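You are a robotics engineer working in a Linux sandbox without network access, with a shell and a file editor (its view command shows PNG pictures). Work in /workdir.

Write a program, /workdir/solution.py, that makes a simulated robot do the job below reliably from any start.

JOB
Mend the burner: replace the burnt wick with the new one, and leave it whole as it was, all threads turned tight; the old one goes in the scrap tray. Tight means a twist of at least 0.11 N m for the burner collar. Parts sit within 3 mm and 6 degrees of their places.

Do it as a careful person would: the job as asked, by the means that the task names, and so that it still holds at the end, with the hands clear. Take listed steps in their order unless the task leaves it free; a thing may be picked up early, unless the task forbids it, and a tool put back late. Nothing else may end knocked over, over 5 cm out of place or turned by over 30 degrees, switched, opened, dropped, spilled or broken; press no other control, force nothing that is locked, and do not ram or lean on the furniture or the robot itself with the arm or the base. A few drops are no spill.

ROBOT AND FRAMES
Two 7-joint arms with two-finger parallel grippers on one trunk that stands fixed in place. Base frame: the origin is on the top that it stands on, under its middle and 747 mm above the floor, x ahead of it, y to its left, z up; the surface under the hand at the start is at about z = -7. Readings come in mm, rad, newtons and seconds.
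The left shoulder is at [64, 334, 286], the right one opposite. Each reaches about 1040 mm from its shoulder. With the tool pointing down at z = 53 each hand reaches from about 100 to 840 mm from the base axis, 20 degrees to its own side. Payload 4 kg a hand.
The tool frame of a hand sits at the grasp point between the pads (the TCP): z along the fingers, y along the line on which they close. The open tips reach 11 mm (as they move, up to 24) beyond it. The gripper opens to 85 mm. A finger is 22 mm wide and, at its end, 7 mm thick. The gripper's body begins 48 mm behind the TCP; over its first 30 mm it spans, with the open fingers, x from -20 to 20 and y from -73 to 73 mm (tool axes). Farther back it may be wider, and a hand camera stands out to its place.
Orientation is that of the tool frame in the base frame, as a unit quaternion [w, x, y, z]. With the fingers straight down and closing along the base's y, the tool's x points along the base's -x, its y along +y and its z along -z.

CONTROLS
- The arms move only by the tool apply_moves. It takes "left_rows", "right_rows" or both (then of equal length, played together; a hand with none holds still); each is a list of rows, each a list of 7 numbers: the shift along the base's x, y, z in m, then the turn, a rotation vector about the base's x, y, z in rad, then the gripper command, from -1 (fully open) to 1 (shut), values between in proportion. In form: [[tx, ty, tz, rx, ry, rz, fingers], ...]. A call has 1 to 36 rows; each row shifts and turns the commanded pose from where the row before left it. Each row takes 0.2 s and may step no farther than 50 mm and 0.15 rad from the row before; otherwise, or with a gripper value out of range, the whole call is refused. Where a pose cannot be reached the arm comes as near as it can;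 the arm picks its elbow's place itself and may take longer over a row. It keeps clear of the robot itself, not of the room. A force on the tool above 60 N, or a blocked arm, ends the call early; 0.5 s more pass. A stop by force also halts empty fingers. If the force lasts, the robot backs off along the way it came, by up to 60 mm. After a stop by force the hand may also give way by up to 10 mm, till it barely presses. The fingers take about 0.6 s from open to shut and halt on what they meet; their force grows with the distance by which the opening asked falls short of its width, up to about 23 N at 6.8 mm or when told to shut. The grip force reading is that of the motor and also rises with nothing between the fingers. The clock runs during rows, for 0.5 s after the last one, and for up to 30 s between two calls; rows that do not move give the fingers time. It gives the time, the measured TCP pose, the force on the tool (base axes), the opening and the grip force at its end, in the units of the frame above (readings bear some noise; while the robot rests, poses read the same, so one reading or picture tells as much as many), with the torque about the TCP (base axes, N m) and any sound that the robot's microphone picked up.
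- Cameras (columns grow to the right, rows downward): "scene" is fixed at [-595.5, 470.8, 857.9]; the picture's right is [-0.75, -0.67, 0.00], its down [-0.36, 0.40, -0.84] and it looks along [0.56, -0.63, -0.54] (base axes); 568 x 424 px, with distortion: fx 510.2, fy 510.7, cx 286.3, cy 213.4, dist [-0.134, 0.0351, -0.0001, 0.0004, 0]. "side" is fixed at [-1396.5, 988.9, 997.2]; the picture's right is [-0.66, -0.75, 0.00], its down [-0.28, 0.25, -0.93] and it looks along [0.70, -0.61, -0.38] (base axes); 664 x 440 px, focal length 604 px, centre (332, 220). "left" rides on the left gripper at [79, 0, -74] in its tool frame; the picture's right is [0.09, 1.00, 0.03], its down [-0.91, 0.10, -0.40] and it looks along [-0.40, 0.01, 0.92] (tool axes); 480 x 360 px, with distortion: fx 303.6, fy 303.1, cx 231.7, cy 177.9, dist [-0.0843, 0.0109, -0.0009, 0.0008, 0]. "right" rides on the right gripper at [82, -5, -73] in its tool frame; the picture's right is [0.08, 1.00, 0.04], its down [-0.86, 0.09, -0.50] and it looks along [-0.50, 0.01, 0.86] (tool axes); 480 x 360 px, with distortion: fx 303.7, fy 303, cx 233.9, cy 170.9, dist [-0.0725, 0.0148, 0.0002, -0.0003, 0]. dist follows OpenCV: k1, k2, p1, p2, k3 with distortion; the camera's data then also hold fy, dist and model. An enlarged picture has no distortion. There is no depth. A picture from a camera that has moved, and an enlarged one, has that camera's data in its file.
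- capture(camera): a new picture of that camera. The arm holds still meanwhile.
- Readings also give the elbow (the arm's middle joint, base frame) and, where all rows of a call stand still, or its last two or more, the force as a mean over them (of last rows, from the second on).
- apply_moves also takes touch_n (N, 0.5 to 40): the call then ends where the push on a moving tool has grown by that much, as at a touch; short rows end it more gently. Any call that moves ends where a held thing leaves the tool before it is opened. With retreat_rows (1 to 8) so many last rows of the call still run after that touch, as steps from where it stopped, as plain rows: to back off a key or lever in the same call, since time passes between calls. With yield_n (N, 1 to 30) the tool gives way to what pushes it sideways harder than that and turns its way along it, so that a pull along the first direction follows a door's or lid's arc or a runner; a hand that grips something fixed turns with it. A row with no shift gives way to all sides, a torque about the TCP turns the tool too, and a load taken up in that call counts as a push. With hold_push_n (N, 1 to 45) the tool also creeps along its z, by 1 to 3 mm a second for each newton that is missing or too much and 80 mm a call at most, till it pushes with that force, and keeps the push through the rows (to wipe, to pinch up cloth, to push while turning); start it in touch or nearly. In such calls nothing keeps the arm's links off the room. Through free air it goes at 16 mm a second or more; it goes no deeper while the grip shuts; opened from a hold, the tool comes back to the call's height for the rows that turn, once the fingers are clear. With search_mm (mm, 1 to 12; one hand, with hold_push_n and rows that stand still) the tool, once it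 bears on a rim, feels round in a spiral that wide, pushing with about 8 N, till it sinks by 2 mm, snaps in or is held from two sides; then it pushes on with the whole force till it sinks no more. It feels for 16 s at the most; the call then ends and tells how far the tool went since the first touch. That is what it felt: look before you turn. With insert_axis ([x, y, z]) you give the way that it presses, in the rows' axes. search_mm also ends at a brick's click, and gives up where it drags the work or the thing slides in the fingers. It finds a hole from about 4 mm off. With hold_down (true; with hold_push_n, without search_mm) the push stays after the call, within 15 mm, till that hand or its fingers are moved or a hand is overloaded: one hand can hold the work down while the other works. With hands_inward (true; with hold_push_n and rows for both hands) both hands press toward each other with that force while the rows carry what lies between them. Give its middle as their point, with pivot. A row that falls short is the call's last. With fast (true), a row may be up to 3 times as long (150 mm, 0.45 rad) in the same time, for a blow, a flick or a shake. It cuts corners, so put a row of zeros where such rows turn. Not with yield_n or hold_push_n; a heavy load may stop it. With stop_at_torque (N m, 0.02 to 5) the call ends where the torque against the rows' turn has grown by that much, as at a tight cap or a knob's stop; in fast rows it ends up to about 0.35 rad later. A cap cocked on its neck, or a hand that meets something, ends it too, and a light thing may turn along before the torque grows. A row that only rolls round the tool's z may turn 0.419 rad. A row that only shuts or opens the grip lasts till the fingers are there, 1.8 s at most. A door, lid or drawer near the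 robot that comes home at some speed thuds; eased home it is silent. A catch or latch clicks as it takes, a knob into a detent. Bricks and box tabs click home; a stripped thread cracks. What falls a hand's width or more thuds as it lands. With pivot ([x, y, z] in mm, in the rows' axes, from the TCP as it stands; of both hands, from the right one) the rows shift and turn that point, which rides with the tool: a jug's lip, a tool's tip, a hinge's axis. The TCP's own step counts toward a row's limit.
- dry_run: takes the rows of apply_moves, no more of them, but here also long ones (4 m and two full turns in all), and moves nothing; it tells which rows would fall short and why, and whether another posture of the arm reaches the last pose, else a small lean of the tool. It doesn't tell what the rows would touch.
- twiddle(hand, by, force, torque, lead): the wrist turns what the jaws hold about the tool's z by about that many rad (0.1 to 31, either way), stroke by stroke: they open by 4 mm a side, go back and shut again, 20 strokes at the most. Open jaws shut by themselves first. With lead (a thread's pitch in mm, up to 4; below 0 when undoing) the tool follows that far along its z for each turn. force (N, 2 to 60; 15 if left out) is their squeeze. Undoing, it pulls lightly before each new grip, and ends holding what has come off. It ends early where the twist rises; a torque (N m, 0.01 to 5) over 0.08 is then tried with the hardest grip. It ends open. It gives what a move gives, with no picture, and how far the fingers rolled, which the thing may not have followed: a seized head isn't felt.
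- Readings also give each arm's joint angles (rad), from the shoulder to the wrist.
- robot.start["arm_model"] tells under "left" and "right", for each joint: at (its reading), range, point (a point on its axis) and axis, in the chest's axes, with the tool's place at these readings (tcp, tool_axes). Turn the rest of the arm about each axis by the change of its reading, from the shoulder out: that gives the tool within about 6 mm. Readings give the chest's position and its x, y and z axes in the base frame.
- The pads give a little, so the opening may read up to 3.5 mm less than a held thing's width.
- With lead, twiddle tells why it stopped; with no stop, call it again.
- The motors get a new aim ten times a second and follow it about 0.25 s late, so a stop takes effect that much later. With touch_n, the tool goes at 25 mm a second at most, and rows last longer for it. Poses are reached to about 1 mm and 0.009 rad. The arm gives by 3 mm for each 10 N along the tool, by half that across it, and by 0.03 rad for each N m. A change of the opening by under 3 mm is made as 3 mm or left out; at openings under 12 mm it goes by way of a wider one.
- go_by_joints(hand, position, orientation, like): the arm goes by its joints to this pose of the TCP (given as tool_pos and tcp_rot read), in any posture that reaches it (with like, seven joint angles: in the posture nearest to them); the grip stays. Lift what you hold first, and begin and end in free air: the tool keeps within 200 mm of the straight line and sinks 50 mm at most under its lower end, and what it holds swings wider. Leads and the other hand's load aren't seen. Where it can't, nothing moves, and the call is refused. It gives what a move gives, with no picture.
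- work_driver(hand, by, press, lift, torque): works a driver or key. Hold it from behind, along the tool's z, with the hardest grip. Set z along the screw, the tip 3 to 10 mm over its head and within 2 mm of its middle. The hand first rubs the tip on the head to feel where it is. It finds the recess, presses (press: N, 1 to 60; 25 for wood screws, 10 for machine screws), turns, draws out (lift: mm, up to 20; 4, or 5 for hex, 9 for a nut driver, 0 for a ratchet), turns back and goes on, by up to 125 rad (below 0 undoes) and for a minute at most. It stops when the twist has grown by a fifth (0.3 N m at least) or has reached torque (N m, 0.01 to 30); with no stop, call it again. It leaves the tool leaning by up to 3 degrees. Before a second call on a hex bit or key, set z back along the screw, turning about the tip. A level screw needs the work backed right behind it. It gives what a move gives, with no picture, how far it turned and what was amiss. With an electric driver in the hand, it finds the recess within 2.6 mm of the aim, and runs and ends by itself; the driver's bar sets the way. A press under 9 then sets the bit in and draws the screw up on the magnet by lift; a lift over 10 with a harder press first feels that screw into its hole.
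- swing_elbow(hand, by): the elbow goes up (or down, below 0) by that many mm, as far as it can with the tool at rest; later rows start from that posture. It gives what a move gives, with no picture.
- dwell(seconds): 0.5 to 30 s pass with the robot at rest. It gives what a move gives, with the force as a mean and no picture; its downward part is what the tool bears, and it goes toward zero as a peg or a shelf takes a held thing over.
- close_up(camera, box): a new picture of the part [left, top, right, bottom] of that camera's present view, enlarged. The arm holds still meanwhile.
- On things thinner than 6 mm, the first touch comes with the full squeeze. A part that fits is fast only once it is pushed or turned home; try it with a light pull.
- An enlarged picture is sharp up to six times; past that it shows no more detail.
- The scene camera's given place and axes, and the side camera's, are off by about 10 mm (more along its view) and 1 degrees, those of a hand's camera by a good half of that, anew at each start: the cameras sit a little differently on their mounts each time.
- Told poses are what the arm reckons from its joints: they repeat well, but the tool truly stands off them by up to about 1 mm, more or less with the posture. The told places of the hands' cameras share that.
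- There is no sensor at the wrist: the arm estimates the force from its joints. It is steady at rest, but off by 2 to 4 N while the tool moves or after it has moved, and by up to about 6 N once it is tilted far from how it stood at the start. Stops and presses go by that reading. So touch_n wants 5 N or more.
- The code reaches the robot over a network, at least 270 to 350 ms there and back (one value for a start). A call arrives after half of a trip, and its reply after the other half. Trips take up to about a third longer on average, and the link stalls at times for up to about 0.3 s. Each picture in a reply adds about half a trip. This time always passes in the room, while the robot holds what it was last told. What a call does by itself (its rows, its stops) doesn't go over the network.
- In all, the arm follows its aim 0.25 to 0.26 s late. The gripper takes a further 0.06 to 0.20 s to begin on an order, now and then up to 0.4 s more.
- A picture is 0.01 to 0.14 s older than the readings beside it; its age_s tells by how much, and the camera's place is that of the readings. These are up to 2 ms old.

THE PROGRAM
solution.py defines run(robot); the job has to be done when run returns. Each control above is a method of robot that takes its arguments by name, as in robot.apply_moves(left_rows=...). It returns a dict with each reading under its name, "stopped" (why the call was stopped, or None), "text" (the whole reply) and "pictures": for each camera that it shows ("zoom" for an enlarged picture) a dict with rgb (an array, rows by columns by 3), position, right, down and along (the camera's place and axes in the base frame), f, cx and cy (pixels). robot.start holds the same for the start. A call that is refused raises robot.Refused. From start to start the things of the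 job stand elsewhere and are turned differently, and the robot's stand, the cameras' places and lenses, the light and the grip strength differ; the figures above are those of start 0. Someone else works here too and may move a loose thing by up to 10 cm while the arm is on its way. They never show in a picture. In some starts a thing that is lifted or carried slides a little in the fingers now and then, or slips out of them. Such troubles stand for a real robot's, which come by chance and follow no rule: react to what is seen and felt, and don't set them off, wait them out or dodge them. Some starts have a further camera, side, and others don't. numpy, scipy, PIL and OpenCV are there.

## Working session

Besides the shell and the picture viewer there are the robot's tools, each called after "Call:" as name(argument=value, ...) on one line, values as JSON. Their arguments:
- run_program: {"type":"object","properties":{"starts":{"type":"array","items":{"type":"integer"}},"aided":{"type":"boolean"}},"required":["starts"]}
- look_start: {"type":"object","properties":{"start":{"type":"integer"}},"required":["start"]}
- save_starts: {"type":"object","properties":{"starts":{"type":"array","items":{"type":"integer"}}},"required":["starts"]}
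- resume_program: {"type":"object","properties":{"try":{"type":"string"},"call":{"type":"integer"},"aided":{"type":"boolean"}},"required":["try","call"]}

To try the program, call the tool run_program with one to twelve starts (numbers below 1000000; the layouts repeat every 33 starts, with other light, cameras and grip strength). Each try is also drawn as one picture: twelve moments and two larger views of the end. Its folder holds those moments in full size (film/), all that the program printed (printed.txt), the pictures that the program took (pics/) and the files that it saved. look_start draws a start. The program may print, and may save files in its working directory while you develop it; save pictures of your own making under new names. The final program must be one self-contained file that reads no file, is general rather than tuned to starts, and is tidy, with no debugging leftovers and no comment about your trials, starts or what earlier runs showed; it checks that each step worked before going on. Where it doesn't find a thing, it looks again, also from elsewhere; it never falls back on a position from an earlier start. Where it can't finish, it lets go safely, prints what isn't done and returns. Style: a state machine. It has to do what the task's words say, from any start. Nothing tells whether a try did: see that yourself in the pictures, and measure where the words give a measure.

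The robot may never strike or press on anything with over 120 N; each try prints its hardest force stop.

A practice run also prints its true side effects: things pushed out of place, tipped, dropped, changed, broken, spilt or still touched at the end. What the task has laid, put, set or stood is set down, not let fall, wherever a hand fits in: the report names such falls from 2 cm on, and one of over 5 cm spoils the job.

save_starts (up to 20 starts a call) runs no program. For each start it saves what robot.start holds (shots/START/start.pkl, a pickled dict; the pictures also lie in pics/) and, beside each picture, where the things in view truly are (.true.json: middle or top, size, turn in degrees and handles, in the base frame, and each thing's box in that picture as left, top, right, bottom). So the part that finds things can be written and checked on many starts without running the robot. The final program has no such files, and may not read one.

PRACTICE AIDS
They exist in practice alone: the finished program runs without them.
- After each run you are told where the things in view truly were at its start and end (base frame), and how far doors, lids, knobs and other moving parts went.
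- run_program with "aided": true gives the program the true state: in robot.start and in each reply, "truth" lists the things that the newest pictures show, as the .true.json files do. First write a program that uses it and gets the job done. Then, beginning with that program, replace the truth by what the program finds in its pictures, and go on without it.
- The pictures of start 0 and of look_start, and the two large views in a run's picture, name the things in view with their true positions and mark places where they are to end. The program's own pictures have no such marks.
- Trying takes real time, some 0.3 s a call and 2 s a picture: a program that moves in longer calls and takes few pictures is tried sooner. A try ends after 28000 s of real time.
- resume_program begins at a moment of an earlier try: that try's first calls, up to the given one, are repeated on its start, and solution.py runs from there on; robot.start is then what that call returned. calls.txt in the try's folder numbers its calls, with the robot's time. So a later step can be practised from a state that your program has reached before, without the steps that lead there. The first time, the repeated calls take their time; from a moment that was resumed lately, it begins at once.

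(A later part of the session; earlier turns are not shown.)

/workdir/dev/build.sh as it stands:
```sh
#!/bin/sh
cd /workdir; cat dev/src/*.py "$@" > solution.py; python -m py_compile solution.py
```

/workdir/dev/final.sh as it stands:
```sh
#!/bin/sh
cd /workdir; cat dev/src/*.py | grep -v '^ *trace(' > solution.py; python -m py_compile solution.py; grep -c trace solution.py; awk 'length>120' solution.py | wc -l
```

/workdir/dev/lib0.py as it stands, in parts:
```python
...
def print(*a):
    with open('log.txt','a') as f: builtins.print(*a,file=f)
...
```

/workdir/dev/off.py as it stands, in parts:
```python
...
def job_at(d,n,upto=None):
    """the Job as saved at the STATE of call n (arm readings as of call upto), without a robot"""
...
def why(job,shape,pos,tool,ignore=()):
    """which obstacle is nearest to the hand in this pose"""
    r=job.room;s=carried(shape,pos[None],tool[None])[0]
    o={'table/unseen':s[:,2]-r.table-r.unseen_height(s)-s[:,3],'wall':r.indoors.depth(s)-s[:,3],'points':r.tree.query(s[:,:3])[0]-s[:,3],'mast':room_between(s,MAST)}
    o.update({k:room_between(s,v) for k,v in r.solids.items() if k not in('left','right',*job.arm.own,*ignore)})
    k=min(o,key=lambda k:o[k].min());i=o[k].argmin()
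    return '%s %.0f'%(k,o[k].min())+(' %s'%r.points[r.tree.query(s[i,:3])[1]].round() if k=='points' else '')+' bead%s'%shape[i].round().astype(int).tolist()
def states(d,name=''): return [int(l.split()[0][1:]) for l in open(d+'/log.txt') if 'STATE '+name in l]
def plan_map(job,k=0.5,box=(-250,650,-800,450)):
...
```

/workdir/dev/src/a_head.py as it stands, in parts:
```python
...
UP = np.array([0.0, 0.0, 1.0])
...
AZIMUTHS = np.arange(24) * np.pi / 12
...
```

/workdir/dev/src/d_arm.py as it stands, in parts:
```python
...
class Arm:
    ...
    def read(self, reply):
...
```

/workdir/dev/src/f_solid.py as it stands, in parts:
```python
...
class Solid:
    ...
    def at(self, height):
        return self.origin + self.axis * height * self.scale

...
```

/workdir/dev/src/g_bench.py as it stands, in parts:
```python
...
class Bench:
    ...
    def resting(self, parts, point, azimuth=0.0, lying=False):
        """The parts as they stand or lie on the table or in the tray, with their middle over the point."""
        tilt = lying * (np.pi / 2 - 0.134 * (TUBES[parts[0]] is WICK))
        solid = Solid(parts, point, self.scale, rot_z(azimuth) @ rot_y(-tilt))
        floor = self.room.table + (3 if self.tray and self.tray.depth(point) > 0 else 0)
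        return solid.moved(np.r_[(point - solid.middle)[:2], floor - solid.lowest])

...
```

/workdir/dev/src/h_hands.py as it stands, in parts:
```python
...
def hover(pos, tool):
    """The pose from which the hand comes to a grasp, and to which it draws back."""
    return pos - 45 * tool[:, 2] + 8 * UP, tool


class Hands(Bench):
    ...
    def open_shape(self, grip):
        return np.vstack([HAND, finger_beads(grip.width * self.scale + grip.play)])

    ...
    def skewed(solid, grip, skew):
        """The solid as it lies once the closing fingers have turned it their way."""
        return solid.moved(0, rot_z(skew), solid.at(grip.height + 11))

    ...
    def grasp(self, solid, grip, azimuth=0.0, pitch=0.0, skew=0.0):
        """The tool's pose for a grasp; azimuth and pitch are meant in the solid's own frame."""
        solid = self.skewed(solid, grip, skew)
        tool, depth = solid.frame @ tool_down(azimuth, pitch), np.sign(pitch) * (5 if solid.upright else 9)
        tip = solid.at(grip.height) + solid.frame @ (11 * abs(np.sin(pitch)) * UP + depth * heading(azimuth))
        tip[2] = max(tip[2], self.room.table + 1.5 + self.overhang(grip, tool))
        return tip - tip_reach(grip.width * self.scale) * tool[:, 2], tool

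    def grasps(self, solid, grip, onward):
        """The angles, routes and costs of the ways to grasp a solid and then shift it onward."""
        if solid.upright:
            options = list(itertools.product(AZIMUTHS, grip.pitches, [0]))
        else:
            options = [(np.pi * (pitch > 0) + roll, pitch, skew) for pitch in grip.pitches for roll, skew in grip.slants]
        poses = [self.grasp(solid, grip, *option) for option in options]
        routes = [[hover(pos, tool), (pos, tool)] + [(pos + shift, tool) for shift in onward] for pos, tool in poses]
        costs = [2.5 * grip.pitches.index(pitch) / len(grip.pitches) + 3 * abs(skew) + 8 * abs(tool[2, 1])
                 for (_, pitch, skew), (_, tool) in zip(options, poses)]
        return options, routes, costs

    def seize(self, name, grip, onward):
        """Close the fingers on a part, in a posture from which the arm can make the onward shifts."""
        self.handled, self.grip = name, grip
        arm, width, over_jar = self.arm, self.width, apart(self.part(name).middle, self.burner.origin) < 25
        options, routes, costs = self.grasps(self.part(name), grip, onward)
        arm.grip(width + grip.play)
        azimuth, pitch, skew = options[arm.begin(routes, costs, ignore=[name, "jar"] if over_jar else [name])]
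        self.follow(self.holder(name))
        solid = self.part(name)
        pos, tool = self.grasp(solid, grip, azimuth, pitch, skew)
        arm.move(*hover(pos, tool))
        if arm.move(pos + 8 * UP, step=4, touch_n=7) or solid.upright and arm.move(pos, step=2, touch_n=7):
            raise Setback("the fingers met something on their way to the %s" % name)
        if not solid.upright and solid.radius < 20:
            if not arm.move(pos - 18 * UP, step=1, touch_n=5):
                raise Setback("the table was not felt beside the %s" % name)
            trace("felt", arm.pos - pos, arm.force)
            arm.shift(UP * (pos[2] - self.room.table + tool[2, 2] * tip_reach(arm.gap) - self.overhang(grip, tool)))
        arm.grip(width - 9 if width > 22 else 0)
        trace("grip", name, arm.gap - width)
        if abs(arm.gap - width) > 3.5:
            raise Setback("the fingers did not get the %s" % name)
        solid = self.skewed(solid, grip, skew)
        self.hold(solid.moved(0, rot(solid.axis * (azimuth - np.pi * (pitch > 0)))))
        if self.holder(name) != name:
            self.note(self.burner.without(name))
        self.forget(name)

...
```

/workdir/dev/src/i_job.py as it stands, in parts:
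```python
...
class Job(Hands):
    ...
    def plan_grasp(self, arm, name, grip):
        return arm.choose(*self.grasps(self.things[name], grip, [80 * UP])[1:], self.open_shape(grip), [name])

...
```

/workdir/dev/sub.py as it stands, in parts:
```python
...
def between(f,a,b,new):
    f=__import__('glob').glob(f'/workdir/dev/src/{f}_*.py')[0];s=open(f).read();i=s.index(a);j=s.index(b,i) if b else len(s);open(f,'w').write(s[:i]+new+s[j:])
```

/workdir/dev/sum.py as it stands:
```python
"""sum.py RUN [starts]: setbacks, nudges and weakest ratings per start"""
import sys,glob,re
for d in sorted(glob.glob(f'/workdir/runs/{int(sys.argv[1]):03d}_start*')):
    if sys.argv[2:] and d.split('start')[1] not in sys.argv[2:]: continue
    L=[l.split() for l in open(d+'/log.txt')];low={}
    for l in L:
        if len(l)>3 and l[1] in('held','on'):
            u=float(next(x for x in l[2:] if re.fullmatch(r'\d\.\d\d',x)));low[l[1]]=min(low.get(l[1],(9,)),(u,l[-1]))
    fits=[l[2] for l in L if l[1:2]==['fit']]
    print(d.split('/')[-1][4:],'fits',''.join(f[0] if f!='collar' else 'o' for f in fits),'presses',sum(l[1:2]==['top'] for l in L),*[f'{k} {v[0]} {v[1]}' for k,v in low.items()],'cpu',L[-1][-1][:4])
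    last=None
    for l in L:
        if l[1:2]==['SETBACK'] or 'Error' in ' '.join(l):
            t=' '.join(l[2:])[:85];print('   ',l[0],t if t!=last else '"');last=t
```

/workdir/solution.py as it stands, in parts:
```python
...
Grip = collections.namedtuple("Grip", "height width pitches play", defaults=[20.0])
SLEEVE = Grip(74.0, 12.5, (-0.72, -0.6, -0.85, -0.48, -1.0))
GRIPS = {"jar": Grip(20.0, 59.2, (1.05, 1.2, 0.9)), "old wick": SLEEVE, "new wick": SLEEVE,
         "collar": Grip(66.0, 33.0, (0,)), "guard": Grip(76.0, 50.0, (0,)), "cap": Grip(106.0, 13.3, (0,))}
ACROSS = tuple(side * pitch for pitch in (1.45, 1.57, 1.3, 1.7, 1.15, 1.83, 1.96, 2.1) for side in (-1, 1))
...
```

```bash
cd /workdir && ls runs | grep -E '_start(3|9|12|15|18|19|28)$' | tail -30 | tr '\n' ' '; cat > dev/o1.py <<'EOF'
exec(open('/workdir/dev/off.py').read())
d='runs/033_start12'
job=job_at(d,states(d)[4]);solid=job.things['new wick'];print(solid.middle,solid.axis)
grip=SLEEVE._replace(pitches=ACROSS+SLEEVE.pitches)
for g in (grip,Grip(32.0,7.0,ACROSS),Grip(12.0,7.0,ACROSS)):
  O,R,C=job.grasps(solid,g,[80*UP])
  for o,r in zip(O,R):
    print(np.array(o),[why(job,job.open_shape(g),*p,['new wick']).split(' bead')[0] for p in r])
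cv2.imwrite('pics/m1.png',plan_map(job)[...,::-1])
EOF
python dev/o1.py; grep -n -A12 "STATE lay_new" runs/033_start12/log.txt | cut -c1-150
```

```text
018_start12 018_start9 024_start28 025_start28 026_start28 027_start19 027_start28 028_start19 028_start28 029_start28 032_start19 033_start12 033_start19 033_start9 034_start15 034_start18 035_start3 036_start15 036_start28 036_start9 [  38.72 -215.7     3.54] [-0.12  0.98  0.13]
[ 0.   -1.45  0.  ] ['right column -24', 'right column -25', 'right column -24']
[3.14 1.45 0.  ] ['points 13 [  54. -170.   41.]', 'points -6 [  52. -182.   22.]', 'right column 14']
[ 0.   -1.57  0.  ] ['right column -43', 'right column -38', 'right column -38']
[3.14 1.57 0.  ] ['right column -8', 'points -5 [  53. -186.   24.]', 'right column -2']
[ 0.  -1.3  0. ] ['right column -2', 'right column -6', 'right column -7']
[3.14 1.3  0.  ] ['points 10 [  54. -170.   41.]', 'points -6 [  52. -182.   22.]', 'right column 33']
[ 0.  -1.7  0. ] ['right column -61', 'right column -47', 'right column -48']
[3.14 1.7  0.  ] ['right column -30', 'right column -30', 'right column -17']
[ 0.   -1.15  0.  ] ['points 10 [  54. -170.   41.]', 'points -5 [  54. -170.   41.]', 'right column 11']
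[3.14 1.15 0.  ] ['mast 2', 'mast -7', 'mast 28']
[ 0.   -1.83  0.  ] ['right column -68', 'right column -67', 'right column -59']
[3.14 1.83 0.  ] ['right column -68', 'right column -67', 'right column -40']
[ 0.   -1.96  0.  ] ['right column -88', 'right column -81', 'right column -73']
[3.14 1.96 0.  ] ['right column -88', 'right column -81', 'right column -68']
[ 0.  -2.1  0. ] ['right column -84', 'right column -87', 'right column -79']
[3.14 2.1  0.  ] ['right column -84', 'right column -87', 'right column -79']
[ 0.   -0.72  0.  ] ['mast -27', 'mast -15', 'mast 7']
[ 0.  -0.6  0. ] ['mast -44', 'mast -24', 'mast -2']
[ 0.   -0.85  0.  ] ['mast -7', 'points -5 [  51. -174.   23.]', 'mast 21']
[ 0.   -0.48  0.  ] ['mast -60', 'mast -45', 'mast -11']
[ 0. -1.  0.] ['points 12 [  54. -170.   41.]', 'points -5 [  51. -174.   23.]', 'right column 31']
[ 0.   -1.45  0.  ] ['right column -59', 'right column -65', 'right column -62']
[3.14 1.45 0.  ] ['right column -26', 'right column -26', 'right column -26']
[ 0.   -1.57  0.  ] ['right column -72', 'right column -71', 'right column -75']
[3.14 1.57 0.  ] ['right column -48', 'right column -40', 'right column -42']
[ 0.  -1.3  0. ] ['right column -42', 'right column -45', 'right column -46']
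[3.14 1.3  0.  ] ['right column -1', 'points -8 [  60. -225.   19.]', 'right column -7']
[ 0.  -1.7  0. ] ['right column -75', 'right column -69', 'right column -69']
[3.14 1.7  0.  ] ['right column -68', 'right column -69', 'right column -55']
[ 0.   -1.15  0.  ] ['right column -17', 'right column -29', 'right column -30']
[3.14 1.15 0.  ] ['points 19 [  53. -190.   34.]', 'points -7 [  60. -225.   19.]', 'right column 11']
[ 0.   -1.83  0.  ] ['right column -80', 'right column -90', 'right column -77']
[3.14 1.83 0.  ] ['right column -80', 'right column -90', 'right column -77']
[ 0.   -1.96  0.  ] ['right column -84', 'right column -88', 'right column -88']
[3.14 1.96 0.  ] ['right column -84', 'right column -88', 'right column -88']
[ 0.  -2.1  0. ] ['right column -89', 'right column -84', 'right column -90']
[3.14 2.1  0.  ] ['right column -89', 'right column -84', 'right column -90']
[ 0.   -1.45  0.  ] ['right column -65', 'right column -75', 'right column -70']
[3.14 1.45 0.  ] ['right column -45', 'right column -44', 'right column -45']
[ 0.   -1.57  0.  ] ['right column -70', 'right column -71', 'right column -74']
[3.14 1.57 0.  ] ['right column -66', 'right column -58', 'right column -60']
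[ 0.  -1.3  0. ] ['right column -61', 'right column -61', 'right column -63']
[3.14 1.3  0.  ] ['right column -21', 'right column -25', 'right column -26']
[ 0.  -1.7  0. ] ['right column -79', 'right column -86', 'right column -69']
[3.14 1.7  0.  ] ['right column -79', 'right column -86', 'right column -70']
[ 0.   -1.15  0.  ] ['right column -36', 'right column -47', 'right column -48']
[3.14 1.15 0.  ] ['right column 5', 'right column -7', 'right column -8']
[ 0.   -1.83  0.  ] ['right column -82', 'right column -90', 'right column -85']
[3.14 1.83 0.  ] ['right column -82', 'right column -90', 'right column -85']
[ 0.   -1.96  0.  ] ['right column -79', 'right column -90', 'right column -86']
[3.14 1.96 0.  ] ['right column -79', 'right column -90', 'right column -86']
[ 0.  -2.1  0. ] ['right column -75', 'right column -88', 'right column -87']
[3.14 2.1  0.  ] ['right column -75', 'right column -88', 'right column -87']
```

```bash
cd /workdir && cat dev/slips.py; python dev/slips.py 32 33 34 35 2>&1 | cut -c1-220 | head -40
```

```text
import glob,pickle,sys,numpy as np
for r in sys.argv[1:]:
  for d in sorted(glob.glob(f'/workdir/runs/{int(r):03d}_start*')):
    C=pickle.load(open(d+'/record.pkl','rb'));S=[(int(l.split()[0][1:]),l.split()[2]) for l in open(d+'/log.txt') if ' STATE ' in l]
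    for n,(name,k,x) in enumerate(C):
        if isinstance(x,dict) and 'left the tool' in (x.get('stopped') or ''):
            h='left' if 'left hand' in x['stopped'] else 'right';g=max(m for m in range(n) if isinstance(C[m][2],dict) and isinstance(C[m-1][2],dict) and C[m][2].get(h+'_finger_gap',99)<C[m-1][2].get(h+'_finger_gap',0)-5)
            print(d[14:],n,[s for m,s in S if m<n][-1],name,'moved',np.round(np.subtract(x[h+'_tool_pos'],C[g][2][h+'_tool_pos'])),'z',x[h+'_tool_pos'][2],'dt %.0f'%(x['time']-C[g][2]['time']),x[h+'_contact_force'])
033_start11 183 take_guard_off apply_moves moved [-88. 159. -18.] z 68.1 dt 18 [-0.4, 1.1, -0.7]
033_start17 396 put_new_wick_in apply_moves moved [-0.  0. 55.] z 78.2 dt 4 [-0.2, 1.7, -0.8]
033_start5 491 put_cap_on apply_moves moved [ 0.  0. 20.] z 74.2 dt 2 [-0.3, -2.9, -2.1]
034_start11 522 tighten_collar apply_moves moved [-2. -4. -7.] z 88.8 dt 12 [1.1, 2.8, 2.7]
034_start15 404 put_new_wick_in go_by_joints moved [ 73.  23. 110.] z 129.4 dt 14 [-0.3, 0.2, -0.3]
035_start13 335 put_new_wick_in apply_moves moved [ 0. -0. 47.] z 73.4 dt 3 [-1.4, 0.5, -2.9]
035_start27 323 put_collar_on apply_moves moved [-0. -0. 62.] z 85.5 dt 4 [-0.1, -0.2, -1.6]
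```

```bash
cd /workdir/dev && cat sub.py && python - <<'EOF'
from sub import *
between('h','    def grasps(self','    def seize(','''    def grasps(self, solid, grip, onward):
        """The angles, routes and costs of the ways to grasp a solid and then shift it onward."""
        if solid.upright:
            options = itertools.product(AZIMUTHS, grip.pitches, [0])
        else:
            options = [(np.pi * (pitch > 0) + roll, pitch, skew) for pitch in grip.pitches for roll, skew in grip.slants]
        ways = []
        for azimuth, pitch, skew in options:
            pos, tool = self.grasp(solid, grip, azimuth, pitch, skew)
            if (solid.at(grip.height + 11) - pos) @ tool[:, 2] < 24 - 15 * abs(tool[2, 1]):
                route = [hover(pos, tool), (pos, tool)] + [(pos + shift, tool) for shift in onward]
                cost = 2.5 * grip.pitches.index(pitch) / len(grip.pitches) + 3 * abs(skew) + 8 * abs(tool[2, 1])
                ways.append(((azimuth, pitch, skew), route, cost))
        return tuple(zip(*ways))

''')
EOF
cat > o1.py <<'EOF'
exec(open('/workdir/dev/off.py').read())
d='runs/036_start9'
job=job_at(d,states(d)[-3]);solid=job.things['new wick']
for g in (SLEEVE._replace(pitches=ACROSS+SLEEVE.pitches),Grip(32.0,7.0,ACROSS),Grip(12.0,7.0,ACROSS)):
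  print([(p,round(float((solid.at(g.height+11)-job.grasp(solid,g,np.pi*(p>0),p)[0])@job.grasp(solid,g,np.pi*(p>0),p)[1][:,2]))) for p in g.pitches])
for n in ('cap','collar','guard'):
  s=job.resting([n],solid.middle,0,True);g=GRIPS[n]._replace(pitches=ACROSS[:4]+SLEEVE.pitches)
  print(n,[(p,round(float((s.at(g.height+11)-job.grasp(s,g,np.pi*(p>0),p)[0])@job.grasp(s,g,np.pi*(p>0),p)[1][:,2]))) for p in g.pitches])
print(len(job.grasps(job.burner,GRIPS['jar'],[])[0]))
for d,s in (('runs/036_start9',-3),):
  job=job_at(d,states(d)[s]);solid=job.things['new wick']
  for arm in job.arms:
    out=[];t=time.time()
    for grip in [Grip(79.0, 12.5, (*ACROSS[:2], *ACROSS[8:12], -0.85, -0.6), pl, SLANTS) for pl in (20,12)]:
        p=job.plan_grasp(arm,'new wick',grip)
        if p:
            o=job.grasps(solid,grip,[])[0][p[0]];pos,tool=job.grasp(solid,grip,*o)
            out+=[np.array(o),'cost %.1f'%p[2],'sleeve in tool',((job.skewed(solid,grip,o[2]).at(86)-pos)@tool).round(1)]
        else: out.append(None)
    print(d[-8:],arm.name,*out,'%.0fs'%(time.time()-t))
EOF
cd ..; python dev/o1.py
```

```text
def sub(f,a,b,n=1):
    f=f if '/' in f else __import__('glob').glob(f'/workdir/dev/src/{f}_*.py')[0]
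    s=open(f).read();assert s.count(a)>=1,(f,a);assert n==0 or s.count(a)==n,(f,a,s.count(a));open(f,'w').write(s.replace(a,b))

def between(f,a,b,new):
    f=__import__('glob').glob(f'/workdir/dev/src/{f}_*.py')[0];s=open(f).read();i=s.index(a);j=s.index(b,i) if b else len(s);open(f,'w').write(s[:i]+new+s[j:])
[(-1.45, 15), (1.45, 15), (-1.57, 15), (1.57, 15), (-1.3, 15), (1.3, 15), (-1.7, 15), (1.7, 15), (-1.15, 17), (1.15, 17), (-1.83, 17), (1.83, 17), (-1.96, 19), (1.96, 19), (-2.1, 20), (2.1, 20), (-0.72, 20), (-0.6, 20), (-0.85, 19), (-0.48, 19), (-1.0, 18)]
[(-1.45, 18), (1.45, 18), (-1.57, 20), (1.57, 20), (-1.3, 20), (1.3, 20), (-1.7, 21), (1.7, 21), (-1.15, 22), (1.15, 22), (-1.83, 22), (1.83, 22), (-1.96, 23), (1.96, 23), (-2.1, 25), (2.1, 25)]
[(-1.45, 21), (1.45, 21), (-1.57, 22), (1.57, 22), (-1.3, 22), (1.3, 22), (-1.7, 23), (1.7, 23), (-1.15, 24), (1.15, 24), (-1.83, 24), (1.83, 24), (-1.96, 25), (1.96, 25), (-2.1, 27), (2.1, 27)]
cap [(-1.45, 18), (1.45, 18), (-1.57, 17), (1.57, 17), (-0.72, 22), (-0.6, 21), (-0.85, 22), (-0.48, 20), (-1.0, 22)]
collar [(-1.45, 13), (1.45, 13), (-1.57, 13), (1.57, 13), (-0.72, 16), (-0.6, 16), (-0.85, 16), (-0.48, 16), (-1.0, 15)]
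guard [(-1.45, 11), (1.45, 11), (-1.57, 11), (1.57, 11), (-0.72, 12), (-0.6, 12), (-0.85, 12), (-0.48, 11), (-1.0, 12)]
72
6_start9 right [ 0.15 -0.85 -0.3 ] cost 7.6 sleeve in tool [ 3.4 -1.  23.8] [ 0.15 -0.85 -0.3 ] cost 7.9 sleeve in tool [ 3.8 -0.9 23.3] 1s
6_start9 left [ 3.14  1.15 -0.3 ] cost 6.9 sleeve in tool [-6.7 -0.  17.4] [ 3.14  1.15 -0.3 ] cost 7.2 sleeve in tool [-6.7 -0.  17.4] 1s
```

```bash
cd /workdir && dev/build.sh dev/rec.py dev/trace.py
```

```text
(no output)
```

Call:
run_program(starts=[42,45,48,51,52,44,63,65,64,59,39,37], aided=true)

```text
start 42: the program ran to its end; ended at 1267 s after 533 calls; force stops 0; side effects: none; picture: runs/037_start42/film.png
truly, at the start (base frame, mm): burner jar middle [259.0, -298.0, 29.0], turned -63.0 degrees; new wick middle [144.0, -392.0, 5.0], turned 122.0 degrees; wind guard middle [259.0, -298.0, 67.0], turned -63.0 degrees; snuffer cap middle [259.0, -298.0, 88.0], turned -63.0 degrees; scrap tray top [266.0, -14.0, 0.0], turned -96.0 degrees; leaflet middle [500.0, -148.0, 133.0], turned -96.0 degrees; wick stand middle [286.0, -485.0, 16.0], turned -55.0 degrees; scrap tray middle [266.0, -14.0, 9.0], turned -96.0 degrees; rubber pad middle [370.0, 178.0, 11.0], turned -86.0 degrees; wooden block middle [370.0, 178.0, 2.0], turned -86.0 degrees; mould carton middle [607.0, 215.0, 29.0], turned -92.0 degrees
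truly, at the end (base frame, mm): burner jar middle [259.0, -299.0, 29.0], turned -61.0 degrees; new wick middle [259.0, -299.0, 48.0], turned 154.0 degrees; wind guard middle [259.0, -299.0, 67.0], turned -79.0 degrees; snuffer cap middle [259.0, -299.0, 88.0], turned -63.0 degrees; burner collar middle [259.0, -299.0, 60.0], turned -150.0 degrees; burnt wick middle [271.0, -2.0, 9.0], turned 160.0 degrees; scrap tray top [266.0, -14.0, 0.0], turned -96.0 degrees
The burner is mended and the burnt wick lies in the scrap tray.

start 45: the program ran to its end; ended at 1044 s after 479 calls; force stops 0; side effects: none; picture: runs/037_start45/film.png
truly, at the start (base frame, mm): burner jar middle [141.0, 41.0, 29.0], turned -129.0 degrees; new wick middle [38.0, -216.0, 3.0], turned -173.0 degrees; wind guard middle [141.0, 41.0, 68.0], turned -129.0 degrees; snuffer cap middle [141.0, 41.0, 90.0], turned -129.0 degrees; scrap tray top [170.0, -104.0, -2.0], turned 4.0 degrees; leaflet middle [371.0, 77.0, 122.0], turned -87.0 degrees; wick stand middle [218.0, -253.0, 15.0], turned 105.0 degrees; scrap tray middle [170.0, -104.0, 6.0], turned 4.0 degrees
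truly, at the end (base frame, mm): burner jar middle [141.0, 41.0, 29.0], turned -128.0 degrees; new wick middle [141.0, 41.0, 48.0], turned -143.0 degrees; wind guard middle [140.0, 41.0, 68.0], turned -114.0 degrees; snuffer cap middle [140.0, 41.0, 90.0], turned -130.0 degrees; burner collar middle [141.0, 41.0, 61.0], turned -148.0 degrees; burnt wick middle [160.0, -113.0, 7.0], turned 122.0 degrees; scrap tray top [170.0, -104.0, -2.0], turned 4.0 degrees
The burner is mended and the burnt wick lies in the scrap tray.

start 48: the program ran to its end; ended at 1837 s after 854 calls; force stops 0; side effects: none; picture: runs/037_start48/film.png
truly, at the start (base frame, mm): burner jar middle [91.0, -219.0, 25.0], turned -124.0 degrees; new wick middle [157.0, -275.0, 1.0], turned 60.0 degrees; wind guard middle [91.0, -219.0, 63.0], turned -124.0 degrees; snuffer cap middle [91.0, -219.0, 84.0], turned -124.0 degrees; burner collar middle [91.0, -219.0, 56.0], turned -124.0 degrees; burnt wick middle [91.0, -219.0, 44.0], turned -124.0 degrees; scrap tray top [229.0, -83.0, -4.0], turned -112.0 degrees; leaflet middle [432.0, -215.0, 129.0], turned -88.0 degrees; rubber pad middle [409.0, 90.0, 7.0], turned -93.0 degrees; thumb nut middle [422.0, 176.0, 16.0], turned -104.0 degrees; mould carton middle [644.0, 125.0, 29.0], turned -109.0 degrees; scrap tray middle [229.0, -83.0, 5.0], turned -112.0 degrees; thumb nut middle [434.0, 223.0, 16.0], turned -104.0 degrees
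truly, at the end (base frame, mm): burner jar middle [117.0, -219.0, 25.0], turned -130.0 degrees; new wick middle [117.0, -219.0, 44.0], turned -15.0 degrees; wind guard middle [-44.0, -241.0, 13.0], turned -109.0 degrees; snuffer cap middle [216.0, -237.0, 14.0], turned -124.0 degrees; burner collar middle [117.0, -219.0, 56.0], turned -68.0 degrees; burnt wick middle [220.0, -96.0, 5.0], turned 60.0 degrees; scrap tray top [230.0, -83.0, -4.0], turned -112.0 degrees
Not done: tighten collar, and all that follows (the left arm has no room or reach for this step).

start 51: the program ran to its end; ended at 1261 s after 586 calls; force stops 0; side effects: none; picture: runs/037_start51/film.png
truly, at the start (base frame, mm): burner jar middle [202.0, -236.0, 30.0], turned -87.0 degrees; new wick middle [11.0, -178.0, 5.0], turned -158.0 degrees; wind guard middle [202.0, -236.0, 68.0], turned -87.0 degrees; snuffer cap middle [202.0, -236.0, 89.0], turned -87.0 degrees; burnt wick middle [202.0, -236.0, 49.0], turned -87.0 degrees; scrap tray top [185.0, -119.0, 1.0], turned 90.0 degrees; leaflet middle [456.0, -114.0, 129.0], turned -98.0 degrees; rubber pad middle [379.0, 207.0, 12.0], turned -95.0 degrees; wick stand middle [185.0, -456.0, 16.0], turned -44.0 degrees
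truly, at the end (base frame, mm): burner jar middle [202.0, -236.0, 30.0], turned -84.0 degrees; new wick middle [201.0, -236.0, 49.0], turned 103.0 degrees; wind guard middle [202.0, -236.0, 68.0], turned -69.0 degrees; snuffer cap middle [202.0, -236.0, 89.0], turned -87.0 degrees; burner collar middle [202.0, -236.0, 61.0], turned -4.0 degrees; burnt wick middle [180.0, -135.0, 9.0], turned -11.0 degrees; scrap tray top [184.0, -119.0, 1.0], turned 90.0 degrees
The burner is mended and the burnt wick lies in the scrap tray.

start 52: the program ran to its end; ended at 1584 s after 738 calls; force stops 0; side effects: none; picture: runs/037_start52/film.png
truly, at the start (base frame, mm): burner jar middle [259.0, -170.0, 25.0], turned -100.0 degrees; new wick middle [94.0, -237.0, -1.0], turned -60.0 degrees; wind guard middle [259.0, -170.0, 64.0], turned -100.0 degrees; snuffer cap middle [259.0, -170.0, 86.0], turned -100.0 degrees; scrap tray top [217.0, 0.0, -6.0], turned -178.0 degrees; leaflet middle [520.0, -71.0, 113.0], turned -78.0 degrees; scrap tray middle [217.0, 0.0, 3.0], turned -178.0 degrees
truly, at the end (base frame, mm): burner jar middle [260.0, -170.0, 25.0], turned -100.0 degrees; new wick middle [260.0, -170.0, 44.0], turned 54.0 degrees; wind guard middle [260.0, -171.0, 64.0], turned -115.0 degrees; snuffer cap middle [260.0, -171.0, 86.0], turned -115.0 degrees; burner collar middle [260.0, -170.0, 57.0], turned -96.0 degrees; burnt wick middle [227.0, 10.0, 3.0], turned -50.0 degrees; scrap tray top [217.0, 0.0, -6.0], turned -178.0 degrees
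The burner is mended and the burnt wick lies in the scrap tray.

start 44: the program ran to its end; ended at 3460 s after 1531 calls; force stops 0; side effects: none; picture: runs/037_start44/film.png
truly, at the start (base frame, mm): burner jar middle [214.0, -378.0, 29.0], turned 5.0 degrees; new wick middle [345.0, -276.0, 5.0], turned -125.0 degrees; wind guard middle [214.0, -378.0, 65.0], turned 5.0 degrees; snuffer cap middle [214.0, -378.0, 85.0], turned 5.0 degrees; burnt wick middle [214.0, -378.0, 47.0], turned 5.0 degrees; scrap tray top [262.0, -136.0, 1.0], turned -67.0 degrees; leaflet middle [513.0, -178.0, 125.0], turned -79.0 degrees; wick stand middle [251.0, -572.0, 16.0], turned -129.0 degrees; rubber pad middle [325.0, 105.0, 12.0], turned -78.0 degrees; wooden block middle [325.0, 105.0, 3.0], turned -78.0 degrees; scrap tray middle [262.0, -136.0, 9.0], turned -67.0 degrees; mould carton middle [544.0, 201.0, 30.0], turned -83.0 degrees; thumb nut middle [357.0, 190.0, 20.0], turned -50.0 degrees
truly, at the end (base frame, mm): burner jar middle [211.0, -379.0, 29.0], turned 4.0 degrees; new wick middle [211.0, -379.0, 47.0], turned 109.0 degrees; wind guard middle [211.0, -379.0, 65.0], turned 5.0 degrees; snuffer cap middle [211.0, -379.0, 85.0], turned -10.0 degrees; burner collar middle [211.0, -379.0, 58.0], turned 155.0 degrees; burnt wick middle [262.0, -152.0, 9.0], turned 12.0 degrees; scrap tray top [262.0, -136.0, 1.0], turned -67.0 degrees
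The burner is mended and the burnt wick lies in the scrap tray.

start 63: the program ran to its end; ended at 1096 s after 494 calls; force stops 0; side effects: none; picture: runs/037_start63/film.png
truly, at the start (base frame, mm): burner jar middle [247.0, 8.0, 33.0], turned -122.0 degrees; new wick middle [152.0, -77.0, 8.0], turned 34.0 degrees; wind guard middle [247.0, 8.0, 71.0], turned -122.0 degrees; snuffer cap middle [247.0, 8.0, 92.0], turned -122.0 degrees; burner collar middle [247.0, 8.0, 64.0], turned -122.0 degrees; burnt wick middle [247.0, 8.0, 52.0], turned -122.0 degrees; scrap tray top [182.0, 177.0, 3.0], turned -78.0 degrees; leaflet middle [481.0, -49.0, 130.0], turned -89.0 degrees; wick stand middle [269.0, -196.0, 19.0], turned -69.0 degrees; mould carton middle [468.0, 498.0, 33.0], turned -60.0 degrees; rubber pad middle [253.0, 408.0, 14.0], turned -78.0 degrees; wooden block middle [253.0, 408.0, 5.0], turned -78.0 degrees; thumb nut middle [252.0, 485.0, 24.0], turned -92.0 degrees; scrap tray middle [182.0, 177.0, 12.0], turned -78.0 degrees; thumb nut middle [254.0, 535.0, 24.0], turned -92.0 degrees; pin block middle [255.0, 550.0, 8.0], turned -92.0 degrees
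truly, at the end (base frame, mm): burner jar middle [247.0, 8.0, 33.0], turned -123.0 degrees; new wick middle [246.0, 8.0, 52.0], turned 51.0 degrees; wind guard middle [247.0, 8.0, 71.0], turned -92.0 degrees; snuffer cap middle [246.0, 8.0, 92.0], turned -122.0 degrees; burner collar middle [247.0, 8.0, 64.0], turned -101.0 degrees; burnt wick middle [181.0, 191.0, 12.0], turned -165.0 degrees; scrap tray top [182.0, 177.0, 3.0], turned -78.0 degrees
The burner is mended and the burnt wick lies in the scrap tray.

start 65: the program ran to its end; ended at 1565 s after 719 calls; force stops 0; side effects: none; picture: runs/037_start65/film.png
truly, at the start (base frame, mm): burner jar middle [272.0, -563.0, 27.0], turned 5.0 degrees; new wick middle [191.0, -676.0, 2.0], turned -43.0 degrees; wind guard middle [272.0, -563.0, 66.0], turned 5.0 degrees; snuffer cap middle [272.0, -563.0, 87.0], turned 5.0 degrees; burner collar middle [272.0, -563.0, 59.0], turned 5.0 degrees; burnt wick middle [272.0, -563.0, 47.0], turned 5.0 degrees; scrap tray top [304.0, -413.0, -2.0], turned 169.0 degrees; rubber pad middle [459.0, -45.0, 9.0], turned -41.0 degrees; thumb nut middle [395.0, 52.0, 18.0], turned -80.0 degrees; wooden block middle [459.0, -45.0, -1.0], turned -41.0 degrees; mould carton middle [622.0, 8.0, 31.0], turned -132.0 degrees; thumb nut middle [387.0, 98.0, 18.0], turned -80.0 degrees; wick stand middle [357.0, -634.0, 14.0], turned -127.0 degrees; guide pin middle [380.0, 137.0, 17.0], turned -80.0 degrees; pin block middle [384.0, 112.0, 2.0], turned -80.0 degrees; guide pin middle [373.0, 175.0, 17.0], turned -80.0 degrees
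truly, at the end (base frame, mm): burner jar middle [292.0, -552.0, 27.0], turned 10.0 degrees; new wick middle [292.0, -552.0, 47.0], turned 133.0 degrees; wind guard middle [292.0, -553.0, 66.0], turned 6.0 degrees; snuffer cap middle [292.0, -552.0, 87.0], turned 22.0 degrees; burner collar middle [292.0, -552.0, 59.0], turned -33.0 degrees; burnt wick middle [292.0, -406.0, 6.0], turned 149.0 degrees; scrap tray top [304.0, -413.0, -2.0], turned 169.0 degrees
The burner is mended and the burnt wick lies in the scrap tray.

start 64: the program ran to its end; ended at 18 s after 10 calls; force stops 0; side effects: none; picture: runs/037_start64/film.png
truly, at the start (base frame, mm): burner jar middle [197.0, -335.0, 32.0], turned -87.0 degrees; new wick middle [220.0, -436.0, 6.0], turned 42.0 degrees; wind guard middle [197.0, -335.0, 73.0], turned -87.0 degrees; snuffer cap middle [197.0, -335.0, 96.0], turned -87.0 degrees; burnt wick middle [197.0, -335.0, 53.0], turned -87.0 degrees; scrap tray top [287.0, -143.0, 1.0], turned -76.0 degrees; leaflet middle [571.0, -285.0, 127.0], turned -70.0 degrees; rubber pad middle [408.0, 49.0, 11.0], turned -58.0 degrees; wooden block middle [408.0, 49.0, 2.0], turned -58.0 degrees; mould carton middle [568.0, 147.0, 33.0], turned -136.0 degrees; wick stand middle [339.0, -595.0, 18.0], turned -138.0 degrees; scrap tray middle [287.0, -143.0, 10.0], turned -76.0 degrees; thumb nut middle [333.0, 206.0, 19.0], turned -109.0 degrees
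truly, at the end (base frame, mm): burner jar middle [197.0, -335.0, 32.0], turned -87.0 degrees; new wick middle [220.0, -436.0, 6.0], turned 42.0 degrees; wind guard middle [197.0, -335.0, 73.0], turned -87.0 degrees; snuffer cap middle [197.0, -335.0, 96.0], turned -87.0 degrees; burnt wick middle [197.0, -335.0, 53.0], turned -87.0 degrees; scrap tray top [287.0, -143.0, 1.0], turned -76.0 degrees; wick stand middle [339.0, -595.0, 18.0], turned -138.0 degrees; leaflet middle [571.0, -285.0, 127.0], turned -70.0 degrees
Not done: make room, and all that follows (out of reach).

start 59: the program ran to its end; ended at 1007 s after 444 calls; force stops 0; side effects: none; picture: runs/037_start59/film.png
truly, at the start (base frame, mm): burner jar middle [316.0, -89.0, 24.0], turned -129.0 degrees; new wick middle [251.0, -200.0, -1.0], turned -96.0 degrees; wind guard middle [316.0, -89.0, 63.0], turned -129.0 degrees; snuffer cap middle [316.0, -89.0, 85.0], turned -129.0 degrees; burner collar middle [316.0, -89.0, 56.0], turned -129.0 degrees; burnt wick middle [316.0, -89.0, 44.0], turned -129.0 degrees; scrap tray top [122.0, -109.0, -6.0], turned -169.0 degrees; leaflet middle [458.0, 6.0, 120.0], turned -84.0 degrees; wick stand middle [218.0, -293.0, 10.0], turned -42.0 degrees
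truly, at the end (base frame, mm): burner jar middle [316.0, -89.0, 24.0], turned -131.0 degrees; new wick middle [317.0, -89.0, 44.0], turned -25.0 degrees; wind guard middle [317.0, -89.0, 63.0], turned -129.0 degrees; snuffer cap middle [316.0, -89.0, 85.0], turned -128.0 degrees; burner collar middle [316.0, -89.0, 56.0], turned -109.0 degrees; burnt wick middle [107.0, -112.0, 3.0], turned -61.0 degrees; scrap tray top [122.0, -109.0, -6.0], turned -169.0 degrees
The burner is mended and the burnt wick lies in the scrap tray.

start 39: the program ran to its end; ended at 1073 s after 495 calls; force stops 0; side effects: none; picture: runs/037_start39/film.png
truly, at the start (base frame, mm): burner jar middle [440.0, -729.0, 31.0], turned -105.0 degrees; new wick middle [362.0, -554.0, 6.0], turned 98.0 degrees; wind guard middle [440.0, -729.0, 70.0], turned -105.0 degrees; snuffer cap middle [440.0, -729.0, 91.0], turned -105.0 degrees; burner collar middle [440.0, -729.0, 63.0], turned -105.0 degrees; burnt wick middle [440.0, -729.0, 50.0], turned -105.0 degrees; scrap tray top [412.0, -371.0, 2.0], turned -56.0 degrees; thumb nut middle [362.0, -36.0, 21.0], turned -69.0 degrees; mould carton middle [586.0, -10.0, 32.0], turned -94.0 degrees; thumb nut middle [346.0, 7.0, 21.0], turned -69.0 degrees; rubber pad middle [398.0, -144.0, 12.0], turned -56.0 degrees; wooden block middle [398.0, -144.0, 3.0], turned -56.0 degrees; guide pin middle [332.0, 43.0, 20.0], turned -69.0 degrees; pin block middle [340.0, 21.0, 5.0], turned -69.0 degrees; scrap tray middle [412.0, -371.0, 11.0], turned -56.0 degrees; guide pin middle [318.0, 79.0, 20.0], turned -69.0 degrees
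truly, at the end (base frame, mm): burner jar middle [440.0, -729.0, 31.0], turned -104.0 degrees; new wick middle [440.0, -729.0, 50.0], turned 52.0 degrees; wind guard middle [440.0, -730.0, 70.0], turned -119.0 degrees; snuffer cap middle [440.0, -730.0, 91.0], turned -100.0 degrees; burner collar middle [440.0, -729.0, 63.0], turned -69.0 degrees; burnt wick middle [405.0, -360.0, 10.0], turned 17.0 degrees; scrap tray top [412.0, -371.0, 2.0], turned -56.0 degrees
The burner is mended and the burnt wick lies in the scrap tray.

start 37: the program ran to its end; ended at 1171 s after 512 calls; force stops 0; side effects: none; picture: runs/037_start37/film.png
truly, at the start (base frame, mm): burner jar middle [199.0, -562.0, 28.0], turned -77.0 degrees; new wick middle [312.0, -647.0, 3.0], turned 168.0 degrees; wind guard middle [199.0, -562.0, 66.0], turned -77.0 degrees; snuffer cap middle [199.0, -562.0, 87.0], turned -77.0 degrees; burner collar middle [199.0, -562.0, 59.0], turned -77.0 degrees; burnt wick middle [199.0, -562.0, 47.0], turned -77.0 degrees; scrap tray top [315.0, -404.0, -2.0], turned -83.0 degrees; mould carton middle [631.0, -124.0, 30.0], turned -105.0 degrees; wick stand middle [338.0, -866.0, 14.0], turned -86.0 degrees; leaflet middle [534.0, 237.0, 129.0], turned -78.0 degrees; guide pin middle [334.0, 48.0, 20.0], turned -100.0 degrees; guide pin middle [326.0, 6.0, 20.0], turned -100.0 degrees; thumb nut middle [318.0, -36.0, 19.0], turned -100.0 degrees; rubber pad middle [383.0, -174.0, 10.0], turned -78.0 degrees; pin block middle [321.0, -20.0, 3.0], turned -100.0 degrees; thumb nut middle [309.0, -86.0, 19.0], turned -100.0 degrees
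truly, at the end (base frame, mm): burner jar middle [198.0, -562.0, 28.0], turned -77.0 degrees; new wick middle [199.0, -562.0, 47.0], turned -148.0 degrees; wind guard middle [199.0, -562.0, 66.0], turned -92.0 degrees; snuffer cap middle [198.0, -562.0, 87.0], turned -90.0 degrees; burner collar middle [198.0, -562.0, 59.0], turned 173.0 degrees; burnt wick middle [315.0, -389.0, 7.0], turned 4.0 degrees; scrap tray top [315.0, -404.0, -2.0], turned -83.0 degrees
The burner is mended and the burnt wick lies in the scrap tray.
```

```bash
cd /workdir; python dev/sum.py 37; python dev/slips.py 37
```

```text
start37 fits nogc presses 1 held 0.68 d55 on 0.8 d59 cpu 166.
start39 fits nogc presses 2 held 0.53 d53 on 0.7 d82 cpu 145.
start42 fits nogc presses 1 held 0.55 d56 on 0.72 d59 cpu 202.
start44 fits nogc presses 2 held 0.6 d240 on 0.74 d304 cpu 1033
    #199 look_round the burner, the new wick and the tray were not all found
    #397 "
    #590 "
    #785 "
start45 fits nogc presses 1 held 0.55 d50 on 0.61 d53 cpu 130.
start48 fits no presses 0 held 0.42 d76 on 0.63 d101 cpu 259.
    #267 unscrew_collar the left arm has no room to turn the collar
    #600 tighten_collar the left arm has no room or reach for this step
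    #673 "
    #738 "
    #766 "
    #796 "
    #824 "
    #850 "
start51 fits nogc presses 1 held 0.18 d35 on 0.73 d98 cpu 165.
    #172 take_guard_off the guard does not sit in the fingers as it should
    #173 take_guard_off stopped in row 1 (left hand): the held thing left the tool; the comman
start52 fits nogc presses 2 held 0.42 d59 on 0.77 d91 cpu 367.
    #242 lay_new_wick_ready the fingers did not get the new wick
    #295 "
    #529 put_collar_on stopped in row 8 (left hand): the held thing left the tool; the command
start59 fits nogc presses 1 held 0.59 d44 on 0.72 d48 cpu 137.
start63 fits nogc presses 1 held 0.54 d49 on 0.68 d53 cpu 139.
start64 fits  presses 0 cpu 0.54
    #1 make_room out of reach
    #2 "
    #3 "
    #4 "
    #5 "
    #6 "
    #7 "
start65 fits nnogc presses 1 held 0.59 d51 on 0.79 d84 cpu 283.
    #155 lay_new_wick_ready stopped (right hand): the held thing left the tool; the commanded 
    #216 "
    #272 "
    #359 take_guard_off the jar is not where it was
037_start51 173 take_guard_off apply_moves moved [90. 13. 56.] z 143.2 dt 11 [-0.8, -1.0, 0.8]
037_start52 529 put_collar_on apply_moves moved [ 0. -1. 30.] z 46.9 dt 2 [-2.6, 1.2, -0.7]
037_start65 155 lay_new_wick_ready go_by_joints moved [-15.  62.  81.] z 102.6 dt 11 [0.5, -0.2, 0.0]
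037_start65 216 lay_new_wick_ready go_by_joints moved [103. -57.  83.] z 105.1 dt 8 [1.0, 1.6, 0.5]
037_start65 272 lay_new_wick_ready go_by_joints moved [ 42. -97.  81.] z 102.8 dt 8 [-0.6, 0.6, 0.9]
```

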